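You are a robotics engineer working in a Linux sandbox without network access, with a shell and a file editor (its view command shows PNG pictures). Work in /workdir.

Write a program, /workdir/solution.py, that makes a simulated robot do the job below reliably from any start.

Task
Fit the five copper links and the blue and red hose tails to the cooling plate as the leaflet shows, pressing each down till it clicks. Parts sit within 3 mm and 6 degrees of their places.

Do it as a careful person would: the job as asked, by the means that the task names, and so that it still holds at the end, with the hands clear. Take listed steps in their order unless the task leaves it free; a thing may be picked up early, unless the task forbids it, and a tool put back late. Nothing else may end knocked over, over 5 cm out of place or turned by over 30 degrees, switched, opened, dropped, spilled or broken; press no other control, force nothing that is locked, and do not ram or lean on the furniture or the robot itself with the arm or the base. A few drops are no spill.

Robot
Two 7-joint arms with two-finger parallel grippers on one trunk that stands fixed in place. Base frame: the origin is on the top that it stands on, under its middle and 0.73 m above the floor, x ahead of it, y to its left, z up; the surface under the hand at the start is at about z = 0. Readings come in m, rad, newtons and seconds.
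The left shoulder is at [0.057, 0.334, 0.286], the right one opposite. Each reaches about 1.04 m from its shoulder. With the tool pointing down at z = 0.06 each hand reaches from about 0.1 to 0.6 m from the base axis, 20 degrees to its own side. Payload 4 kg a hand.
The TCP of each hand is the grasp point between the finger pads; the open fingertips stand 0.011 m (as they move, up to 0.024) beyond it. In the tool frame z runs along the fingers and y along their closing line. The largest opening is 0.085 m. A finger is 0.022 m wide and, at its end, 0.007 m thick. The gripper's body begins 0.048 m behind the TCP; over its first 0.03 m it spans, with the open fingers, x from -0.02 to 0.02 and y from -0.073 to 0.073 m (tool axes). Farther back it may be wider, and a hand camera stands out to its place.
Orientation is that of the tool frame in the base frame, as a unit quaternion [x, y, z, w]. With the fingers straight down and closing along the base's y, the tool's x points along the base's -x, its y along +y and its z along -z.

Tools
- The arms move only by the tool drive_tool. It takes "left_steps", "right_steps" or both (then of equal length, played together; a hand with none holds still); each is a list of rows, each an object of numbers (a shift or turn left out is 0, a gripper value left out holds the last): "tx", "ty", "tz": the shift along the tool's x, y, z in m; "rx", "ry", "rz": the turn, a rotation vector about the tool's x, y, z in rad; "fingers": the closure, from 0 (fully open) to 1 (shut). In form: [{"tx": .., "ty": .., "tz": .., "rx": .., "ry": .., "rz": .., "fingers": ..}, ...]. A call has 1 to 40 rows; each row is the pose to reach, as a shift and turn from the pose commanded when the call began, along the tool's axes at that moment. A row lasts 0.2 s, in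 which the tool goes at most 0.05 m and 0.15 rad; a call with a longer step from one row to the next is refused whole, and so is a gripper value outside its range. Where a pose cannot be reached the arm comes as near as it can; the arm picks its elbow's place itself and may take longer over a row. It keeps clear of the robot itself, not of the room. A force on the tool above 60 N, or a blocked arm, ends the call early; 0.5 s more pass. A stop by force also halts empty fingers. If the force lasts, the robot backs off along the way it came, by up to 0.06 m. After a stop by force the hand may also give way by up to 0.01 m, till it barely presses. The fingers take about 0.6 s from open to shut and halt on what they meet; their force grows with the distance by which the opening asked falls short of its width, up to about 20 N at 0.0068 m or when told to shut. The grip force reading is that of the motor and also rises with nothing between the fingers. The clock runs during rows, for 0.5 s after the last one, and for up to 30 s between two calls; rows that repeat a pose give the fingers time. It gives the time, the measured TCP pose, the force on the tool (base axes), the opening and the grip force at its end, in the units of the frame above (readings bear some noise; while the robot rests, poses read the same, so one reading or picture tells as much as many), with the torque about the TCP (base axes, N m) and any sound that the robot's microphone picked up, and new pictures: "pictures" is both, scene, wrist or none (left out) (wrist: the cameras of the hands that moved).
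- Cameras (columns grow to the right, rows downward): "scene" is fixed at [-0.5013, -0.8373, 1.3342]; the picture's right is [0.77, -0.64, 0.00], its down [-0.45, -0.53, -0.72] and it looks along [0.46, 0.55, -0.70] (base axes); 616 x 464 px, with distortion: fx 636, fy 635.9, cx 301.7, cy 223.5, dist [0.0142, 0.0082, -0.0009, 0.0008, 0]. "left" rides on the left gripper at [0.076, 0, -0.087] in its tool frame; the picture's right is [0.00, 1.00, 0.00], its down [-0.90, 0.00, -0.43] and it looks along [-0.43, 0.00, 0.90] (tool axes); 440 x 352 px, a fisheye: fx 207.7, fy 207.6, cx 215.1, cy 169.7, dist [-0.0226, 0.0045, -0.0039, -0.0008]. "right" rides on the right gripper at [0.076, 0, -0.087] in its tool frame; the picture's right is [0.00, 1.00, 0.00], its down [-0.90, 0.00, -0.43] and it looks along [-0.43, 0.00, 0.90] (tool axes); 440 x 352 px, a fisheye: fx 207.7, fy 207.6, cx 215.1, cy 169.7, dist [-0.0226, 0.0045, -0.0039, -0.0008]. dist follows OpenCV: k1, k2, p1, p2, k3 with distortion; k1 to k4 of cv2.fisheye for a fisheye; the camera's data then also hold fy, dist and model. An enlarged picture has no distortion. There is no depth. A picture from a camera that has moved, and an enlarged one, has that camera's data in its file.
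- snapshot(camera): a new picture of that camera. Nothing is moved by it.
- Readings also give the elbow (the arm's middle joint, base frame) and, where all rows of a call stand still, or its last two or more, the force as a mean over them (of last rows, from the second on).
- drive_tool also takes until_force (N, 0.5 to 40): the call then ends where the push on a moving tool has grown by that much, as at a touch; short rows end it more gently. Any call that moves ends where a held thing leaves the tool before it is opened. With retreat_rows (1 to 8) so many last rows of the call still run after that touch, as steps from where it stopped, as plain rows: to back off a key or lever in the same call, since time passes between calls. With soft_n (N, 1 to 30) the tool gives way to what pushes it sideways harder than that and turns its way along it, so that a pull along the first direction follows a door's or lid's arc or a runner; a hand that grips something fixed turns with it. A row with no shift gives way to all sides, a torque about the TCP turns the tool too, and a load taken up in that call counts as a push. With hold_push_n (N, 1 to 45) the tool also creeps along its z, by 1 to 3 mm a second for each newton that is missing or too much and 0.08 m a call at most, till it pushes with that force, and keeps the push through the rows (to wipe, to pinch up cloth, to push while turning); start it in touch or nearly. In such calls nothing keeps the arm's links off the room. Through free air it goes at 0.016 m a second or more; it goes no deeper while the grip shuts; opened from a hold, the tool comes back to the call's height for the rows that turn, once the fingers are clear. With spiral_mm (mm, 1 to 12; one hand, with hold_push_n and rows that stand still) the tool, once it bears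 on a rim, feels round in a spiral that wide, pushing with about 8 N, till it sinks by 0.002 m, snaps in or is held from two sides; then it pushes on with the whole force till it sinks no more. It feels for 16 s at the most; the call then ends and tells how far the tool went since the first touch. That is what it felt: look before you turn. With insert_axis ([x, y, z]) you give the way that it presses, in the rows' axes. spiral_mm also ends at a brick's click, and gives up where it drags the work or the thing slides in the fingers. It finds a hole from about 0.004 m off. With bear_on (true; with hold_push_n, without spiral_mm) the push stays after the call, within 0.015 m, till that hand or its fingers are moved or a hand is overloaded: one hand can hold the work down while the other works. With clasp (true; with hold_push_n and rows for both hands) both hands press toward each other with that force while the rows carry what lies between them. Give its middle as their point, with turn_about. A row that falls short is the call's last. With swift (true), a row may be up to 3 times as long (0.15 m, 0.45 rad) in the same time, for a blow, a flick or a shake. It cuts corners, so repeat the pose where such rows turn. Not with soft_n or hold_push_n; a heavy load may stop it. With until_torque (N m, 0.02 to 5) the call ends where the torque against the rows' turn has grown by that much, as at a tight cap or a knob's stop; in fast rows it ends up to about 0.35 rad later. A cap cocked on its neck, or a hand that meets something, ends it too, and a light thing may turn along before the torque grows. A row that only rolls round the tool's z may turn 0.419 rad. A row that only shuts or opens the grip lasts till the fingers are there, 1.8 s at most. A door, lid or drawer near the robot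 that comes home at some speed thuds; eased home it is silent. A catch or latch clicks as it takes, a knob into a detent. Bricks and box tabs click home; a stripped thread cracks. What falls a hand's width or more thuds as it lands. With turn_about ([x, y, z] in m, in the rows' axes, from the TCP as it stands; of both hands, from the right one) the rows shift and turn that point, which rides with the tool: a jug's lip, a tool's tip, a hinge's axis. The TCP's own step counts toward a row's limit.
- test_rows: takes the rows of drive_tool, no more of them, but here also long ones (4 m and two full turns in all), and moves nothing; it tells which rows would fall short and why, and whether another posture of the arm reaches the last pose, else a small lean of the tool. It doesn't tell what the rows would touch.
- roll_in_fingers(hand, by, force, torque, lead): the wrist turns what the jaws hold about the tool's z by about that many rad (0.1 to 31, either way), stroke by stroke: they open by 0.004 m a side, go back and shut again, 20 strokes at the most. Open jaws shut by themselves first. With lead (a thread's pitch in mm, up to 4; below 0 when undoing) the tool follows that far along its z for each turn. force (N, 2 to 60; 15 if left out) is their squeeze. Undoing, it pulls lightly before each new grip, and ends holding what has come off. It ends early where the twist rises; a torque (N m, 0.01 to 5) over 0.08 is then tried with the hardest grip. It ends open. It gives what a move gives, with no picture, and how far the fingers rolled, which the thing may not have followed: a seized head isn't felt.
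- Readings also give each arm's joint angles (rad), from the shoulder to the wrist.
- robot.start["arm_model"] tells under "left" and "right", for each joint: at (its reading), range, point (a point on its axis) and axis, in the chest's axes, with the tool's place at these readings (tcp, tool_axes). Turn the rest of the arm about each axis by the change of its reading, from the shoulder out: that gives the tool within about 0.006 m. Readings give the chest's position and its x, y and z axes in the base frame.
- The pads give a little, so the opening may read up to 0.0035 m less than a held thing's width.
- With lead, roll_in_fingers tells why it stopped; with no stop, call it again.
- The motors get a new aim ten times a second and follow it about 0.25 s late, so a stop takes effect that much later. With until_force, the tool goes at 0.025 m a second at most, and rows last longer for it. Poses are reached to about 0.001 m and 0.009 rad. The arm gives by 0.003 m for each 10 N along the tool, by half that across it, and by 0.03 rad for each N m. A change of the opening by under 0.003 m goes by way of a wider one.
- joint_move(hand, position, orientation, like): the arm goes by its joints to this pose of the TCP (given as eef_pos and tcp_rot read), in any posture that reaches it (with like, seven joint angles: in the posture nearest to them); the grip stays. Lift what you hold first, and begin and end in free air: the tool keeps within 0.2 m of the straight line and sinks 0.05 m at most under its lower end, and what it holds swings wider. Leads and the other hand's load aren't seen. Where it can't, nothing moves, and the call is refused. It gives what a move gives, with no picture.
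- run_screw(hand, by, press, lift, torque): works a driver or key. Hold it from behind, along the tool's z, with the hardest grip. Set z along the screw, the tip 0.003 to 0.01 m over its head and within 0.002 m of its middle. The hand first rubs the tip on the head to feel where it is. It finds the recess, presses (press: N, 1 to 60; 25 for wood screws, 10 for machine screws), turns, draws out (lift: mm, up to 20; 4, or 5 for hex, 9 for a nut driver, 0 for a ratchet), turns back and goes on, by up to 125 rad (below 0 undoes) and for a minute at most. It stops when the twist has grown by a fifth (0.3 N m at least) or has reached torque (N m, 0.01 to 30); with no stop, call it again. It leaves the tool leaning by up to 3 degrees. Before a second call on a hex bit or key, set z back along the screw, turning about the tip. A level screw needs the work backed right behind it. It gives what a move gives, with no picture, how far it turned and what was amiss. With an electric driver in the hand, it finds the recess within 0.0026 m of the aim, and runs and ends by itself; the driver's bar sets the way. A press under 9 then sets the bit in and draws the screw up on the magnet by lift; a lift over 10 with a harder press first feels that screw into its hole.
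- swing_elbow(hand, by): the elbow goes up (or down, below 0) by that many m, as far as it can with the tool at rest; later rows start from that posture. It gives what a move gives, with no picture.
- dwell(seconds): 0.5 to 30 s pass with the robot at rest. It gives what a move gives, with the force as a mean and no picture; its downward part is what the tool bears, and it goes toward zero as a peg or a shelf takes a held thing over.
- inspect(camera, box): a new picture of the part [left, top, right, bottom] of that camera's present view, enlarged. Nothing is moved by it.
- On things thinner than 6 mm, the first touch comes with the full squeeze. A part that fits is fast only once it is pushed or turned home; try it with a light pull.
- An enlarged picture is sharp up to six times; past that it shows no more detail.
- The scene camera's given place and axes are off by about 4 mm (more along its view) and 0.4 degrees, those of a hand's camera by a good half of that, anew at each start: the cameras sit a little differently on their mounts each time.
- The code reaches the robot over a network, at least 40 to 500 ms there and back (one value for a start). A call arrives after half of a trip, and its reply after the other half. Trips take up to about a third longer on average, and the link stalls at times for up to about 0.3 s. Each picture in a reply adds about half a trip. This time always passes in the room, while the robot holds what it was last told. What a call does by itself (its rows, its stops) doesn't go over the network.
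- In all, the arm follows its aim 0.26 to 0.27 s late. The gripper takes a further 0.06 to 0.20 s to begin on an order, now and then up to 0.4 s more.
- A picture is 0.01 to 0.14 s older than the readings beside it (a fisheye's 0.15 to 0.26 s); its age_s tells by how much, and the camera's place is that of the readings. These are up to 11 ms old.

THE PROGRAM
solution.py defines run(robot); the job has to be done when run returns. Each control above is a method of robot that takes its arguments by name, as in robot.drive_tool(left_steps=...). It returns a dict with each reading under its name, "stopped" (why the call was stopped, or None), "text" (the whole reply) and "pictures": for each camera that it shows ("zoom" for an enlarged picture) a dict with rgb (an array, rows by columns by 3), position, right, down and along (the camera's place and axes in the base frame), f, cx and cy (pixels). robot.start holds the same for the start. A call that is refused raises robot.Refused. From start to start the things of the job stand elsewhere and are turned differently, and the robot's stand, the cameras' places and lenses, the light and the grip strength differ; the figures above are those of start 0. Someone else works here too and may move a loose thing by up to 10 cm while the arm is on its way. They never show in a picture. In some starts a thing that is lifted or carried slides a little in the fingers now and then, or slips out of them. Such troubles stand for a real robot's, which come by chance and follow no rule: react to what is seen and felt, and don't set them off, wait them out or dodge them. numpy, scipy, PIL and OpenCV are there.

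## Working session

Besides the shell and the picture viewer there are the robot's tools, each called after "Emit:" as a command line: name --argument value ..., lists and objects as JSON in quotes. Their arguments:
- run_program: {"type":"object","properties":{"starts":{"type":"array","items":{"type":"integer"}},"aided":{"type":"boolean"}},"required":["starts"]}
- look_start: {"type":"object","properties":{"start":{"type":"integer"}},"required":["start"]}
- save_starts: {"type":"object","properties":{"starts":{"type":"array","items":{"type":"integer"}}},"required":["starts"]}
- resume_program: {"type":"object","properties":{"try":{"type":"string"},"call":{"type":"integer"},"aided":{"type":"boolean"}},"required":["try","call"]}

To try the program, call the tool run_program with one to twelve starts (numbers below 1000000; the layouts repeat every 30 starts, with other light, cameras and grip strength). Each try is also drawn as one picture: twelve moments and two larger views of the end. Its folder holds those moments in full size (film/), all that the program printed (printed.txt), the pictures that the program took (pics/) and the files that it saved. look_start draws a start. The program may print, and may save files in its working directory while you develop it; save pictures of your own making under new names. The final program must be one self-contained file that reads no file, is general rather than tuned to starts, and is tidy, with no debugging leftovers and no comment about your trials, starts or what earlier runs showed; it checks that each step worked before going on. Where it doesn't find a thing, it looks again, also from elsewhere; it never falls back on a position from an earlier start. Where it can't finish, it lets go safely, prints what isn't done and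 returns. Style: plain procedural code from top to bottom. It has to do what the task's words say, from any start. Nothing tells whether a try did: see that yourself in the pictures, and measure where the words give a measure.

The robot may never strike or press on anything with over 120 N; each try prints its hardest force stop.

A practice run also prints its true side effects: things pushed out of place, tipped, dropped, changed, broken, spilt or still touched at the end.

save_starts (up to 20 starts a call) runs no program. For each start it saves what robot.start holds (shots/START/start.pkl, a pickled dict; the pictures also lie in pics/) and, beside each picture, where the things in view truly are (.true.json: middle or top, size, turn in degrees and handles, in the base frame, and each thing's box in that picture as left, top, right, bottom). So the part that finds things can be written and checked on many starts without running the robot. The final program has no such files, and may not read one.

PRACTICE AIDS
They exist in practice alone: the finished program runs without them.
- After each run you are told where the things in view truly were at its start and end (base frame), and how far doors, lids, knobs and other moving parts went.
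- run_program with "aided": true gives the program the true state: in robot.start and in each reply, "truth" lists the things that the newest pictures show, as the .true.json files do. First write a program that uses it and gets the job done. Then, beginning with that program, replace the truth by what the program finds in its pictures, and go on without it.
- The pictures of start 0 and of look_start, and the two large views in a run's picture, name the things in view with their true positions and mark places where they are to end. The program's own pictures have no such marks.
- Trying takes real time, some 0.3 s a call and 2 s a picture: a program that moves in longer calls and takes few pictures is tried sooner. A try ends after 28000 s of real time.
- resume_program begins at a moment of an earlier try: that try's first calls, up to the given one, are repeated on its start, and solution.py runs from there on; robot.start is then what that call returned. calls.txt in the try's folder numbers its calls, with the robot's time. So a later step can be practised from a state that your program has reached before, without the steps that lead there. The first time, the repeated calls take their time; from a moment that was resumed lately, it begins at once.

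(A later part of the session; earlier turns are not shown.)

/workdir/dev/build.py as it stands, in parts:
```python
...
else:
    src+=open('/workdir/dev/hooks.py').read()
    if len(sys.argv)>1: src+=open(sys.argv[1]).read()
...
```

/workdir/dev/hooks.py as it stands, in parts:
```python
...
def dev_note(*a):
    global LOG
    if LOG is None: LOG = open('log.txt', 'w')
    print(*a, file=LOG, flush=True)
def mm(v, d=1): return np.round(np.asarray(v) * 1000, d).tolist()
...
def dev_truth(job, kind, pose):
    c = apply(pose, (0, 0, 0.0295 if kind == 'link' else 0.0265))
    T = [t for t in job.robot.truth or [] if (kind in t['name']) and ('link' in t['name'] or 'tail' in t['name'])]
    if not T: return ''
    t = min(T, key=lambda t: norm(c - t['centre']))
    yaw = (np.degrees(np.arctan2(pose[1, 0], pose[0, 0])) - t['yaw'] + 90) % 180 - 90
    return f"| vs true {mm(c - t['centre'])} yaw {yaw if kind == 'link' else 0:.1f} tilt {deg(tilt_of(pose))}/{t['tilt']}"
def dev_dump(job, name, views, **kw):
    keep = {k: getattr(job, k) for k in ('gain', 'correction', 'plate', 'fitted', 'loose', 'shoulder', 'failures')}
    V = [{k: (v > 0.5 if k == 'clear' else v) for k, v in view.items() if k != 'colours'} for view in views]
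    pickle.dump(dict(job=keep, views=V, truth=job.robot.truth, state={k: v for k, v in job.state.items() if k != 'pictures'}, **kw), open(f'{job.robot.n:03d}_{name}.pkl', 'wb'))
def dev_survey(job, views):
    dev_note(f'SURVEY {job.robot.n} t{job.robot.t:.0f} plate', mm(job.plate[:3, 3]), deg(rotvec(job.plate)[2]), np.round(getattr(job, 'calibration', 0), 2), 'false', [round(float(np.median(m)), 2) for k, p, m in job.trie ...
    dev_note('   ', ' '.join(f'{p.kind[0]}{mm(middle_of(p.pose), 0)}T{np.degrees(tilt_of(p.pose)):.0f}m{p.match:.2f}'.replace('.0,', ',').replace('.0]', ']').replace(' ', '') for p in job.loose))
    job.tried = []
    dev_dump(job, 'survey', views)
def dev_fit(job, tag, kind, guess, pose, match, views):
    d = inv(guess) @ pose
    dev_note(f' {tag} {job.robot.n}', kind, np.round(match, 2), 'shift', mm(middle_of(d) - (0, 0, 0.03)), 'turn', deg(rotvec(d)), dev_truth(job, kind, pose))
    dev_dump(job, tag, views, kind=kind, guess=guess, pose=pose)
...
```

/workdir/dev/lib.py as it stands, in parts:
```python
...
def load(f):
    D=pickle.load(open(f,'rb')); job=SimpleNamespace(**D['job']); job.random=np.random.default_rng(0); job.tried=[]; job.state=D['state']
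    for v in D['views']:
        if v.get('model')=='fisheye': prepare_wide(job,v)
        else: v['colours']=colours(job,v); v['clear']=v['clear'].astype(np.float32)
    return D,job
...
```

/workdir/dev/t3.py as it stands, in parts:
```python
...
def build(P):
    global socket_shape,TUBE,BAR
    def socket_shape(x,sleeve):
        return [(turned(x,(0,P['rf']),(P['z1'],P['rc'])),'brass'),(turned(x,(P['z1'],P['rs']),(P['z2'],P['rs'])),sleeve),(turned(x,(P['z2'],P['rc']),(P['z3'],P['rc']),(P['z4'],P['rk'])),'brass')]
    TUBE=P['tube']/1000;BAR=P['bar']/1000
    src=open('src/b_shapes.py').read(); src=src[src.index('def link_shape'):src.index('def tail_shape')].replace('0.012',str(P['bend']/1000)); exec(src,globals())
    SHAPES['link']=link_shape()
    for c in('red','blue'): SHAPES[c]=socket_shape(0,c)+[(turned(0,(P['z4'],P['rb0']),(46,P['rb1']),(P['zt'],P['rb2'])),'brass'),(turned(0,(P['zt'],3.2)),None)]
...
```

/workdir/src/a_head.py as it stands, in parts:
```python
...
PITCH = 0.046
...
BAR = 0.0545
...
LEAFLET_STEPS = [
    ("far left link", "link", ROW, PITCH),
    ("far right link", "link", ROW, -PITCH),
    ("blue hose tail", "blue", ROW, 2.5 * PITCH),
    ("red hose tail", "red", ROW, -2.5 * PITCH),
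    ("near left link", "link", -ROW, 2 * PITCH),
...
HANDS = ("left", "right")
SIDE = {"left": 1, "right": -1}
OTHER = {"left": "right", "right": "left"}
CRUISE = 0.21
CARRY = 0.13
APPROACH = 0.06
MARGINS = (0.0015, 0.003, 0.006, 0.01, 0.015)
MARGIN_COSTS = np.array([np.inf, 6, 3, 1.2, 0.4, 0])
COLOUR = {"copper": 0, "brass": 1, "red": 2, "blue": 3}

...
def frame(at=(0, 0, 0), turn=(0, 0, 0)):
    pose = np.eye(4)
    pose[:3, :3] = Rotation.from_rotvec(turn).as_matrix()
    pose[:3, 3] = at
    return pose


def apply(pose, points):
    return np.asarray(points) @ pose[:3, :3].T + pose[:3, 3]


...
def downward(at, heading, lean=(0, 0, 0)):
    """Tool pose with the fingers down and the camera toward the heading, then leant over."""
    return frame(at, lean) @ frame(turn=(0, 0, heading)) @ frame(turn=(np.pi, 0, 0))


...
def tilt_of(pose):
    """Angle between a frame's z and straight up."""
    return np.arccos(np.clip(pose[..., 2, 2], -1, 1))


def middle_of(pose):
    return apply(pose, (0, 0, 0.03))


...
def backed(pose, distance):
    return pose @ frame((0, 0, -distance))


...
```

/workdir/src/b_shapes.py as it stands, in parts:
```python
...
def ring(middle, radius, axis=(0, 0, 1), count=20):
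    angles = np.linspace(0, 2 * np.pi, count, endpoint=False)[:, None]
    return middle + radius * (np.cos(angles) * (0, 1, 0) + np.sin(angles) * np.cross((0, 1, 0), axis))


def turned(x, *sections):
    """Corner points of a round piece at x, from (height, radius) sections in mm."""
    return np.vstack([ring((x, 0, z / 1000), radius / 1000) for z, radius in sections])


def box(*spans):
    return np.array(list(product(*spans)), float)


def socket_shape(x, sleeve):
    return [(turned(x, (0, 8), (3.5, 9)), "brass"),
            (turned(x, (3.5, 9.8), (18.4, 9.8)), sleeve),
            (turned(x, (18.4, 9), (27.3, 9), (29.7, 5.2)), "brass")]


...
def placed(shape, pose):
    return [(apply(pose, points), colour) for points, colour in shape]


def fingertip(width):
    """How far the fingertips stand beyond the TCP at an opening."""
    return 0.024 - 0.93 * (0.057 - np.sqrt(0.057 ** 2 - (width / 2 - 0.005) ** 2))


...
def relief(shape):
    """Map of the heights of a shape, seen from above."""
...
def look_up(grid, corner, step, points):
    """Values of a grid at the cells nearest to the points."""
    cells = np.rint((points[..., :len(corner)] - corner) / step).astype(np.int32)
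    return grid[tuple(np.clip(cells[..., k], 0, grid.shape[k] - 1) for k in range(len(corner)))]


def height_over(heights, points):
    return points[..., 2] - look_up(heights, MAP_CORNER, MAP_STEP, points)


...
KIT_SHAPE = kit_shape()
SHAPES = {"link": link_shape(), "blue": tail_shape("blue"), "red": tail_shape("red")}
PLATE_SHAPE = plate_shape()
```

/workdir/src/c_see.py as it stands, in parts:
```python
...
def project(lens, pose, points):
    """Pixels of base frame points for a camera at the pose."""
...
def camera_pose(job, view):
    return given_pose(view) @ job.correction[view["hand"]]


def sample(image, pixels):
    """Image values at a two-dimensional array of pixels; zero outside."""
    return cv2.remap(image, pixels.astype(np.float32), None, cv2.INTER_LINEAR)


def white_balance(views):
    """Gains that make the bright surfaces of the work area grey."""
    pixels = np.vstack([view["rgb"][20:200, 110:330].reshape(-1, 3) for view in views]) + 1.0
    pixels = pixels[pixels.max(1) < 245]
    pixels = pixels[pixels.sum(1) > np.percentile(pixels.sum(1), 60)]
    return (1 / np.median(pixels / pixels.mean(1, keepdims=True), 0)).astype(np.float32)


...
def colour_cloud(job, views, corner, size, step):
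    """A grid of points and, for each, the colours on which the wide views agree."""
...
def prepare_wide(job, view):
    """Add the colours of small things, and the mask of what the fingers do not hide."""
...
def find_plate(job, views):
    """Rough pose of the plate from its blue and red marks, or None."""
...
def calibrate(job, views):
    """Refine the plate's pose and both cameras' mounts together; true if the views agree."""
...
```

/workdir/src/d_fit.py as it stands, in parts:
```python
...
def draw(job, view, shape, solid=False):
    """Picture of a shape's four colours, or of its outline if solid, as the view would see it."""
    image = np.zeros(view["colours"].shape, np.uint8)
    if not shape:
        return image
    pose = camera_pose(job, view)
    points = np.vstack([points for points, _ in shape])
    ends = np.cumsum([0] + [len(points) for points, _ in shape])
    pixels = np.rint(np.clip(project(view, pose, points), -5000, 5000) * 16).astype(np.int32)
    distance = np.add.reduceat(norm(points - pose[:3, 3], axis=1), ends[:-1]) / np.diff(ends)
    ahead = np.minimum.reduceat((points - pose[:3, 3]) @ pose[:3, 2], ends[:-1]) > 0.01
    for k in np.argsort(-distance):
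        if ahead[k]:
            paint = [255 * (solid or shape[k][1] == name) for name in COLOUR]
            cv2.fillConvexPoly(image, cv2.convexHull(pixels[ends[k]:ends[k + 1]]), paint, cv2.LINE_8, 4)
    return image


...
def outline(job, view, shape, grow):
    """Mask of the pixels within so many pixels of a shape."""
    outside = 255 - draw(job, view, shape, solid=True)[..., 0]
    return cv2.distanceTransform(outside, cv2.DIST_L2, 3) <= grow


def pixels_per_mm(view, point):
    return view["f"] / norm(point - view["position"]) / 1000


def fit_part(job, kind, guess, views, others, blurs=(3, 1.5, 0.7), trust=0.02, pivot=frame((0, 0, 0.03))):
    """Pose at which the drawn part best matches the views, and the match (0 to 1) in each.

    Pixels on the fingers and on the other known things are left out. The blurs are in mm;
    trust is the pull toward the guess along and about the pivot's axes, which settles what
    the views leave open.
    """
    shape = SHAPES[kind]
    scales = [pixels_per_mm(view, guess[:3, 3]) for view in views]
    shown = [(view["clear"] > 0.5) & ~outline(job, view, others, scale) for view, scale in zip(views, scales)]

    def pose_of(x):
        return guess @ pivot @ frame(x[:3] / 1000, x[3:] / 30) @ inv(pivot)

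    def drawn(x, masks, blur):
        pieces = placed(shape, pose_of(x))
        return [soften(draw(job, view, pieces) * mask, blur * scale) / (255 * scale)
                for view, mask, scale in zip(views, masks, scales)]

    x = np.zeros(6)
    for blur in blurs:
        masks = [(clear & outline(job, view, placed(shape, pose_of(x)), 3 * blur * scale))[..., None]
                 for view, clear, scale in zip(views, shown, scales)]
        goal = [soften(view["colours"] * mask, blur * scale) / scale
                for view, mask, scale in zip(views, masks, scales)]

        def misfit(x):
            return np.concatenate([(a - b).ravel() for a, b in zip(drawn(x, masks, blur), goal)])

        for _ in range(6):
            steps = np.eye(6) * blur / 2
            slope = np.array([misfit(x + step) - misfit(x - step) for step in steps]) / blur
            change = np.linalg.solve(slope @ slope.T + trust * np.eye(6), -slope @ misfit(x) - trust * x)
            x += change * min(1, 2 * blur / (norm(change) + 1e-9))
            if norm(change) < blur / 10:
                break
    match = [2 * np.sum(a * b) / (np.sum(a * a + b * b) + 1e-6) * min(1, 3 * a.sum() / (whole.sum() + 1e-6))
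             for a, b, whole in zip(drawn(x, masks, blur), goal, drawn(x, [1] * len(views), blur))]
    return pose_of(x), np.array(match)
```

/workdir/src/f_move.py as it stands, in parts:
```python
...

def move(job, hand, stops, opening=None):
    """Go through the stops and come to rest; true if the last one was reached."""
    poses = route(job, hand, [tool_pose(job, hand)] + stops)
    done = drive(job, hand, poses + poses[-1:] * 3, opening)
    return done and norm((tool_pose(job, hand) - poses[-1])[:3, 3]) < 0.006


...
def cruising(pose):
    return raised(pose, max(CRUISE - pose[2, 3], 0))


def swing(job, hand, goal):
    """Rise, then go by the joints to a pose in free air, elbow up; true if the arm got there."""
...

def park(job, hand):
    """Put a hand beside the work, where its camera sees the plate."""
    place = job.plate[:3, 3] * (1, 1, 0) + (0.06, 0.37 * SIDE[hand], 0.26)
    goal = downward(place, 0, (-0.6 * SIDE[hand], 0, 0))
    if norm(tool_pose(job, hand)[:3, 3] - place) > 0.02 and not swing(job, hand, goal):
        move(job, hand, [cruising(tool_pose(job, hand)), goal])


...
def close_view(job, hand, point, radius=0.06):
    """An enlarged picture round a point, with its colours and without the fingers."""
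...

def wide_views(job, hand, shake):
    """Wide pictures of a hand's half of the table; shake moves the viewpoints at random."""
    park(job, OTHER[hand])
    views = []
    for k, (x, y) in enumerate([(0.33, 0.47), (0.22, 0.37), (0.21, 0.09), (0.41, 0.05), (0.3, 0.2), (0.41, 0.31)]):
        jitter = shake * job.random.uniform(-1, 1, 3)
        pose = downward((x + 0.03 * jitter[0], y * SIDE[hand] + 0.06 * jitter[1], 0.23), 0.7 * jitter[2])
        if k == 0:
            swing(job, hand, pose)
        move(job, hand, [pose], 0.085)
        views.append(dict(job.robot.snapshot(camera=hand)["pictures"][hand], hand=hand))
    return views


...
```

View /workdir/pics/m1.png

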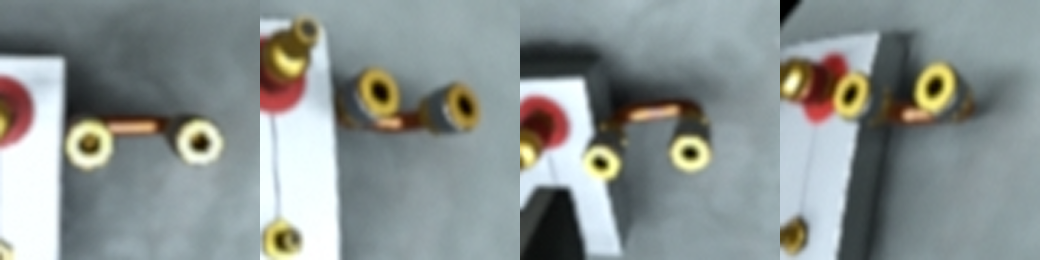

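```bash
cd /workdir && cp -r src src_v1 && python3 - <<'E'
def sub(f,a,b):
    s=open(f).read(); assert s.count(a)==1,(f,a,s.count(a)); open(f,'w').write(s.replace(a,b))
sub('src/a_head.py','''CARRY = 0.13
APPROACH = 0.06
MARGINS = (0.0015, 0.003, 0.006, 0.01, 0.015)
MARGIN_COSTS = np.array([np.inf, 6, 3, 1.2, 0.4, 0])
''','''CLEARANCE = 0.025
APPROACH = 0.06
MARGINS = (-0.0015, 0.0015, 0.003, 0.006, 0.01, 0.015)
MARGIN_COSTS = np.array([np.inf, 13, 6, 3, 1.2, 0.4, 0])
''')
sub('src/b_shapes.py','''    return [(turned(x, (0, 8), (3.5, 9)), "brass"),
''','''    return [(turned(x, (-0.1, 4.2)), None),
            (turned(x, (0, 8), (3.5, 9)), "brass"),
''')
sub('src/b_shapes.py','''def fingertip(width):''','''def corners(shape):
    return np.vstack([points for points, _ in shape])


def fingertip(width):''')
sub('src/d_fit.py','    points = np.vstack([points for points, _ in shape])\n','    points = corners(shape)\n')
sub('src/d_fit.py','''def pixels_per_mm(''','''def comparable(job, view, shape, others, grow):
    """Mask of the pixels round a shape at which neither the fingers nor other things show."""
    scene = [(points, "copper") for points, _ in shape] + [(points, None) for points, _ in others]
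    shown = (draw(job, view, scene)[..., 0] > 0) | ~outline(job, view, others, 2)
    return (shown & (view["clear"] > 0.5) & outline(job, view, shape, grow))[..., None]


def pixels_per_mm(''')
sub('src/d_fit.py','''    shown = [(view["clear"] > 0.5) & ~outline(job, view, others, scale) for view, scale in zip(views, scales)]
''','')
sub('src/d_fit.py','''        masks = [(clear & outline(job, view, placed(shape, pose_of(x)), 3 * blur * scale))[..., None]
                 for view, clear, scale in zip(views, shown, scales)]
''','''        masks = [comparable(job, view, placed(shape, pose_of(x)), others, 3 * blur * scale)
                 for view, scale in zip(views, scales)]
''')
sub('src/d_fit.py','min(1, 3 * a.sum()','min(1, 4 * a.sum()')
sub('src/d_fit.py','''    Pixels on the fingers and on the other known things are left out. The blurs are in mm;
    trust is the pull toward the guess along and about the pivot's axes, which settles what
    the views leave open.
''','''    The blurs are in mm. Trust is the pull toward the guess, along and about the pivot's axes,
    which settles what the views leave open.
''')
E
cat > src/e_find.py <<'E'


# ---------------------------------------------------------------- finding the loose parts

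def parts_shape(parts):
    return [piece for part in parts for piece in placed(SHAPES[part.kind], part.pose)]


def known_shape(job, but=None):
    """The plate's marks and stubs, the fitted parts and the loose ones found so far."""
    return placed(PLATE_SHAPE, job.plate) + parts_shape(part for part in job.fitted + job.loose if part is not but)


def probes(kind):
    """Groups of points in a part, each with the colour that should be seen there."""
    brass = np.vstack([ring((0, 0, 0.025), 0.005, count=6), ring((0, 0, 0.001), 0.006, count=3)])
    if kind != "link":
        return [(ring((0, 0, 0.011), 0.007, count=6), kind), (brass, "brass"),
                (box((0,), (0,), (0.034, 0.04, 0.046)), "brass")]
    tube = np.array([(0.005, 0, BAR), (0.013, 0, BAR), (0.02, 0, 0.051), (0.023, 0, 0.044), (0.023, 0, 0.037)])
    return [(points * (side, 1, 1), colour) for side in (-1, 1)
            for points, colour in ((tube, "copper"), (brass + (PITCH / 2, 0, 0), "brass"))]


def search_part(job, cloud, ground, kind, anchor, tilts):
    """Rough pose of a part that has its own colour at the anchor, by a narrowing random search."""
    groups, random, pivot = probes(kind), job.random, np.array([0, 0, 0.03])
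    balls = box((-PITCH / 2, PITCH / 2) if kind == "link" else (0,), (0,), (0.01, 0.048))
    radii = np.where(balls[:, 2] < 0.02, 0.01, 0.005)

    def score(places, turns):
        def spread(points):
            return np.einsum("nij,kj->nki", turns.as_matrix(), points - pivot) + places[:, None]
        found = [look_up(cloud[COLOUR[colour]], anchor - 0.06, 0.003, spread(points)).mean(1)
                 for points, colour in groups]
        gap = np.min(height_over(ground, spread(balls)) - radii, axis=1)
        return np.exp(np.log(np.array(found) + 0.03).mean(0)) / (1 + (gap / 0.015) ** 2)

    count = 2000
    angles = random.uniform((0, tilts[0], 0), (2 * np.pi, tilts[1], 2 * np.pi), (count, 3))
    turns = Rotation.from_euler("ZXZ", np.maximum(angles, 0))
    places = anchor - turns.apply(random.choice(groups[0][0], count) - pivot)
    for noise in (1, 0.8, 0.6, 0.4, 0.3, 0.2):
        best = np.tile(np.argsort(-score(places, turns))[:50], 20)
        places = places[best] + random.normal(0, 0.004 * noise, (len(best), 3))
        turns = Rotation.from_rotvec(random.normal(0, 0.15 * noise, (len(best), 3))) * turns[best]
    best = np.argmax(score(places, turns))
    return frame(places[best], turns[best].as_rotvec()) @ frame(-pivot)


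def plumbed(pose):
    """The pose made upright if it nearly is."""
    if tilt_of(pose) > 0.16:
        return pose
    spin = np.arctan2(pose[1, 0] - pose[0, 1], pose[0, 0] + pose[1, 1])
    return frame(middle_of(pose) - (0, 0, 0.03), (0, 0, spin))


def cut_out(job, view, point):
    """The part of a view round a point, brought to a common scale."""
    gain = 1.6 / pixels_per_mm(view, point)
    shift = 80 - gain * project(view, camera_pose(job, view), point)
    cut = {name: cv2.warpAffine(view[name], np.c_[gain * np.eye(2), shift], (160, 160))
           for name in ("colours", "clear")}
    return dict(view, **cut, f=gain * view["f"], fy=gain * view.get("fy", view["f"]),
                cx=gain * view["cx"] + shift[0], cy=gain * view["cy"] + shift[1])


def unexplained(job, views):
    """The views with the known things left out."""
    return [dict(view, clear=view["clear"] * ~outline(job, view, known_shape(job), 1.5)) for view in views]


def ground_map(job):
    return relief(placed(KIT_SHAPE[:4], job.plate) + known_shape(job))


def anchors(job, views, kind, corner, size):
    """Points in a region that have a kind's own colour and brass close by, the likeliest first."""
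    points, cloud = colour_cloud(job, unexplained(job, views), corner, size, 0.006)
    promise = ndimage.gaussian_filter(cloud[COLOUR[probes(kind)[0][1]]], 0.7)
    promise *= ndimage.maximum_filter(cloud[COLOUR["brass"]], 11)
    promise *= abs(height_over(ground_map(job), points) - 0.02) < 0.05
    peaks = (promise == ndimage.maximum_filter(promise, 5)) & (promise > 0.01)
    return points[peaks][np.argsort(-promise[peaks])]


def identify(job, views, kind, anchor, bands):
    """The part that best explains the colour at an anchor, tried in bands of tilt, with its match."""
    best = SimpleNamespace(kind=kind, pose=frame(anchor - (0, 0, 0.03)), match=0)
    views = [view for view in views
             if sample(view["clear"], project(view, camera_pose(job, view), [[anchor]])).item() > 0.5]
    views = sorted(views, key=lambda view: norm(anchor - view["position"]))[:4]
    if len(views) < 2:
        return best
    cloud = colour_cloud(job, unexplained(job, views), anchor - 0.06, (41, 41, 41), 0.003)[1]
    if cloud[COLOUR[probes(kind)[0][1]], 20, 20, 20] < 0.04:
        return best
    ground, others = ground_map(job), known_shape(job)
    for tilts in bands:
        pose = search_part(job, cloud, ground, kind, anchor, tilts)
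        cuts = [cut_out(job, view, middle_of(pose)) for view in views]
        pose, match = fit_part(job, kind, pose, cuts, others, blurs=(3, 2))
        apart = all(norm(middle_of(pose) - middle_of(part.pose)) > 0.012 for part in job.fitted + job.loose)
        if apart and np.median(match) > best.match:
            best.pose, best.match = plumbed(pose), np.median(match)
        if best.match > 0.88:
            break
    job.tried.append(best)  # dev
    return best


def missing(job, kind):
    """Whether fewer parts of a kind are known than the leaflet calls for."""
    known = [part.kind for part in job.fitted + job.loose]
    return known.count(kind) < [step[1] for step in LEAFLET_STEPS].count(kind)


def find_parts(job, views):
    """Note the loose parts that the wide views show clearly; returns the doubtful sightings."""
    doubts = []
    for kind in SHAPES:
        for anchor in anchors(job, views, kind, (0, -0.66, 0.002), (105, 220, 22)) if missing(job, kind) else []:
            if not missing(job, kind) or sum(doubt.kind == kind for doubt in doubts) > 7:
                break
            part = identify(job, views, kind, anchor, [(-1.2, 1.9), (1, np.pi)])
            if part.match > 0.85:
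                job.loose.append(part)
            elif part.match and all(norm((part.pose - doubt.pose)[:3, 3]) > 0.03 for doubt in doubts):
                doubts.append(part)
    return sorted(doubts, key=lambda part: -part.match)


def find_closely(job, views, kind, point):
    """Note a part of this kind if close views of a spot show one."""
    bands = [(-0.5, 0.8), (0.8, 1.4), (1.4, 1.9), (1.9, 2.5), (2.5, np.pi)]
    corner = (point[0] - 0.06, point[1] - 0.06, 0.002)
    parts = [identify(job, views, kind, anchor, bands) for anchor in anchors(job, views, kind, corner, (21, 21, 24))[:2]]
    job.loose += sorted([part for part in parts if part.match > 0.72], key=lambda part: -part.match)[:1]
E
python3 - <<'E'
def sub(f,a,b):
    s=open(f).read(); assert s.count(a)==1,(f,a,s.count(a)); open(f,'w').write(s.replace(a,b))
f='/workdir/src/f_move.py'
sub(f,'''def move(job, hand, stops, opening=None):''','''def move(job, hand, stops, opening=None, **options):''')
sub(f,'''poses[-1:] * 3, opening)''','''poses[-1:] * 3, opening, **options)''')
sub(f,'''def park(job, hand):
    """Put a hand beside the work, where its camera sees the plate."""
    place = job.plate[:3, 3] * (1, 1, 0) + (0.06, 0.37 * SIDE[hand], 0.26)
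''','''def park(job, hand, clear_of=()):
    """Put a hand beside the work, where its camera sees the plate, clear of the other hand's poses."""
    side = SIDE[hand]
    taken = [side * backed(pose, back)[1, 3] + 0.28 for pose in clear_of for back in (0, 0.3)]
    place = np.array([job.plate[0, 3] + 0.06, side * min(max([side * job.plate[1, 3] + 0.37] + taken), 0.6), 0.26])
''')
sub(f,"(-0.6 * SIDE[hand], 0, 0))","(-0.6 * side, 0, 0))")
s=open(f).read()
a=s.index('def wide_views')
s=s[:a]+'''def tour(job, hand, poses):
    """Visit the poses with the open hand, and pause at each."""
    park(job, OTHER[hand], poses)
    swing(job, hand, cruising(poses[0]))
    for pose in poses:
        move(job, hand, [pose], 0.085)
        yield


def wide_views(job, hand):
    """Wide pictures of a hand's half of the table, from other places each time."""
    places = np.array([(0.33, 0.47), (0.22, 0.37), (0.21, 0.09), (0.41, 0.05), (0.3, 0.2), (0.41, 0.31)])
    shifts = job.random.uniform(-1, 1, (6, 3)) * (0.03, 0.06, 0.7) * job.calibrated
    poses = [downward((*(place * (1, SIDE[hand]) + shift[:2]), 0.23), shift[2]) for place, shift in zip(places, shifts)]
    return [dict(job.robot.snapshot(camera=hand)["pictures"][hand], hand=hand) for _ in tour(job, hand, poses)]


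def spot_views(job, point):
    """Enlarged pictures of a spot from four places round it."""
    hand = "left" if point[1] > job.plate[1, 3] else "right"
    places = point[:2] + np.array([(0, 0.13), (-0.16, 0), (0, -0.13), (0.04, 0)]) * (1, SIDE[hand])
    places = np.clip(places + job.random.uniform(-0.02, 0.02, (4, 2)), (0.15, -0.58), (0.42, 0.58))
    poses = [downward((*place, 0.2), 0) for place in places]
    return [close_view(job, hand, point, 0.09) for _ in tour(job, hand, poses)]


def plate_views(job, hand):
    """Enlarged pictures of the plate from three sides and from the hand's parking place."""
    middle = job.plate[:3, 3]
    poses = [downward(middle + (-0.01, 0, height), SIDE[hand] * heading)
             for height, heading in [(0.2, 1.4), (0.16, 0), (0.155, -1.57)]]
    views = [close_view(job, hand, middle, 0.14) for _ in tour(job, hand, poses)]
    park(job, hand)
    job.state = job.robot.dwell(seconds=0.6)
    return views + [close_view(job, hand, middle, 0.1)]


def survey(job):
    """Look over the whole table; find the plate if it is not yet known, and the loose parts."""
    views = [view for hand in HANDS for view in wide_views(job, hand)]
    job.gain = job.gain or {hand: white_balance([view for view in views if view["hand"] == hand]) for hand in HANDS}
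    for view in views:
        prepare_wide(job, view)
    plate = None if job.calibrated else find_plate(job, views)
    if plate is not None:
        job.plate = plate
        job.calibrated = calibrate(job, [view for hand in HANDS[::-1] for view in plate_views(job, hand)])
    job.loose = []
    doubts = find_parts(job, views) if job.calibrated else []
    dev_survey(job, views, 'survey')  # dev
    for doubt in doubts:
        if missing(job, doubt.kind):
            views = spot_views(job, middle_of(doubt.pose))
            find_closely(job, views, doubt.kind, middle_of(doubt.pose))
            dev_survey(job, views, 'spot', kind=doubt.kind, point=middle_of(doubt.pose))  # dev
'''
open(f,'w').write(s)
sub(f,"* (0.03, 0.06, 0.7) * job.calibrated","* (0.03, 0.06, 0.7) * (job.gain is not None)")
f='/workdir/dev/hooks.py'
s=open(f).read()
a=s.index('def dev_survey'); b=s.index('def dev_fit')
s=s[:a]+'''def dev_part(p): return f'{p.kind[0]}{mm(middle_of(p.pose), 0)}T{np.degrees(tilt_of(p.pose)):.0f}m{p.match:.2f}'.replace('.0,', ',').replace('.0]', ']').replace(' ', '')
def dev_survey(job, views, tag, **kw):
    new = [p for p in job.tried if any(p is q for q in job.loose)]
    dev_note(f'{tag.upper()} {job.robot.n} t{job.robot.t:.0f}', *map(dev_part, new), 'NOT', *[dev_part(p) for p in job.tried if p.match > 0.6 and not any(p is q for q in job.loose)])
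    for p in new:
        if tag == 'spot': dev_note('   ', dev_truth(job, p.kind, p.pose))
    job.tried = []
    dev_dump(job, tag, views, **kw)
'''+s[b:]
open(f,'w').write(s)
E
cat > dev/t4.py <<'E'
# detection on survey dumps
exec(open('dev/lib.py').read())
exec(open('dev/hooks.py').read())
for f in sorted(sum([glob.glob(a) for a in sys.argv[1:]],[])):
    D,job=load(f); t0=time.time(); job.robot=SimpleNamespace(truth=D['truth'])
    if 'spot' in f:
        job.loose=[p for p in job.loose if norm(middle_of(p.pose)-D['point'])>.07 or p.kind!=D['kind']]; n=len(job.loose)
        find_closely(job,D['views'],D['kind'],D['point'])
        print(f[5:],f'{time.time()-t0:.0f}s',*[dev_part(p)+dev_truth(job,p.kind,p.pose) for p in job.loose[n:]],'tried',*map(dev_part,job.tried))
    else:
        old=job.loose; job.loose=[]
        doubts=find_parts(job,D['views'])
        print(f[5:],f'{time.time()-t0:.0f}s',len(old),'->',' '.join(f'{p.kind[0]}{p.match:.2f}' for p in job.loose),'DOUBT',*[dev_part(p) for p in doubts if missing(job,p.kind)],flush=True)
E
python3 dev/t4.py 'runs/013_start[1236]/04*survey.pkl' 'runs/013_start28/04*survey.pkl' 'runs/013_start6/[34]*survey.pkl' 'runs/013_start3/[01456]*survey.pkl'
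```

```text
013_start1/048_survey.pkl 18s 7 -> l0.95 l0.95 l0.97 l0.96 l0.97 b0.92 DOUBT r[426,-7,41]T0m0.84 r[572,7,38]T16m0.13 r[582,8,23]T165m0.13 r[570,-87,24]T165m0.09
013_start2/048_survey.pkl 12s 7 -> l0.96 l0.96 l0.96 l0.95 l0.97 b0.91 r0.90 DOUBT
013_start28/049_survey.pkl 18s 7 -> l0.96 l0.97 l0.96 l0.94 l0.94 b0.90 r0.85 DOUBT
013_start3/049_survey.pkl 9s 7 -> l0.97 l0.96 l0.98 l0.97 l0.97 b0.94 r0.90 DOUBT
013_start3/049_survey.pkl 6s 7 -> l0.97 l0.96 l0.98 l0.97 l0.97 b0.94 r0.90 DOUBT
013_start3/086_survey.pkl 8s 7 -> l0.95 l0.98 l0.97 l0.98 l0.97 b0.93 r0.90 DOUBT
013_start3/158_survey.pkl 8s 5 -> l0.96 l0.97 l0.97 b0.97 r0.92 DOUBT
013_start3/476_survey.pkl 2s 2 -> l0.97 l0.97 DOUBT
013_start3/514_survey.pkl 2s 2 -> l0.97 l0.97 DOUBT
013_start3/560_survey.pkl 3s 1 -> l0.97 DOUBT
013_start3/588_survey.pkl 3s 1 -> l0.97 DOUBT
013_start3/616_survey.pkl 2s 1 -> l0.97 DOUBT
013_start6/049_survey.pkl 6s 7 -> l0.95 l0.95 l0.97 l0.96 l0.97 b0.93 r0.87 DOUBT
013_start6/355_survey.pkl 14s 1 ->  DOUBT l[526,528,38]T100m0.55 l[343,-249,41]T117m0.50 l[495,321,25]T92m0.50 l[504,457,31]T94m0.40 l[554,-127,29]T95m0.39 l[471,272,16]T12m0.22 l[553,-91,38]T59m0.21 l[472,256,48]T174m0.17
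013_start6/388_survey.pkl 6s 0 -> l0.88 DOUBT
013_start6/416_survey.pkl 7s 1 -> l0.88 DOUBT
013_start6/449_survey.pkl 21s 1 ->  DOUBT l[535,529,31]T121m0.69 l[338,-203,42]T101m0.61 l[342,-240,39]T93m0.58 l[495,322,28]T116m0.41 l[558,-34,34]T73m0.29 l[553,-81,37]T84m0.20 l[542,-87,38]T82m0.20 l[475,273,70]T38m0.16
013_start6/477_survey.pkl 4s 1 -> l0.85 DOUBT
```

```bash
cd /workdir
ls -la src; grep -n "fixed_shape\|others_shape\|job.surveys\|CARRY" src/*.py dev/hooks.py | cut -c1-140
```

```text
total 68
drwxr-xr-x 2 agent agent 4096 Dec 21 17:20 .
drwxr-xr-x 9 agent agent 4096 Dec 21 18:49 ..
-rw-r--r-- 1 agent agent 2850 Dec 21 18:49 a_head.py
-rw-r--r-- 1 agent agent 5608 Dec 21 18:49 b_shapes.py
-rw-r--r-- 1 agent agent 6852 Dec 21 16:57 c_see.py
-rw-r--r-- 1 agent agent 3782 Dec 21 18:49 d_fit.py
-rw-r--r-- 1 agent agent 6967 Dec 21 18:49 e_find.py
-rw-r--r-- 1 agent agent 8839 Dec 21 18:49 f_move.py
-rw-r--r-- 1 agent agent 7996 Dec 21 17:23 g_plan.py
-rw-r--r-- 1 agent agent 7889 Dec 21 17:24 h_job.py
src/g_plan.py:40:    heights = relief(placed(KIT_SHAPE, job.plate) + fixed_shape(job) + robot_shape(job) + parts_shape(others))
src/h_job.py:7:    return raised(pose, CARRY - pose[2, 3])
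src/h_job.py:14:def others_shape(job, part):
src/h_job.py:15:    return fixed_shape(job) + parts_shape([other for other in job.loose if other is not part])
src/h_job.py:41:    pose, match = fit_part(job, part.kind, plan.start, [view], others_shape(job, part), trust=0.1)
src/h_job.py:66:        pose, match = fit_part(job, part.kind, start, views, others_shape(job, part) + shade,
```

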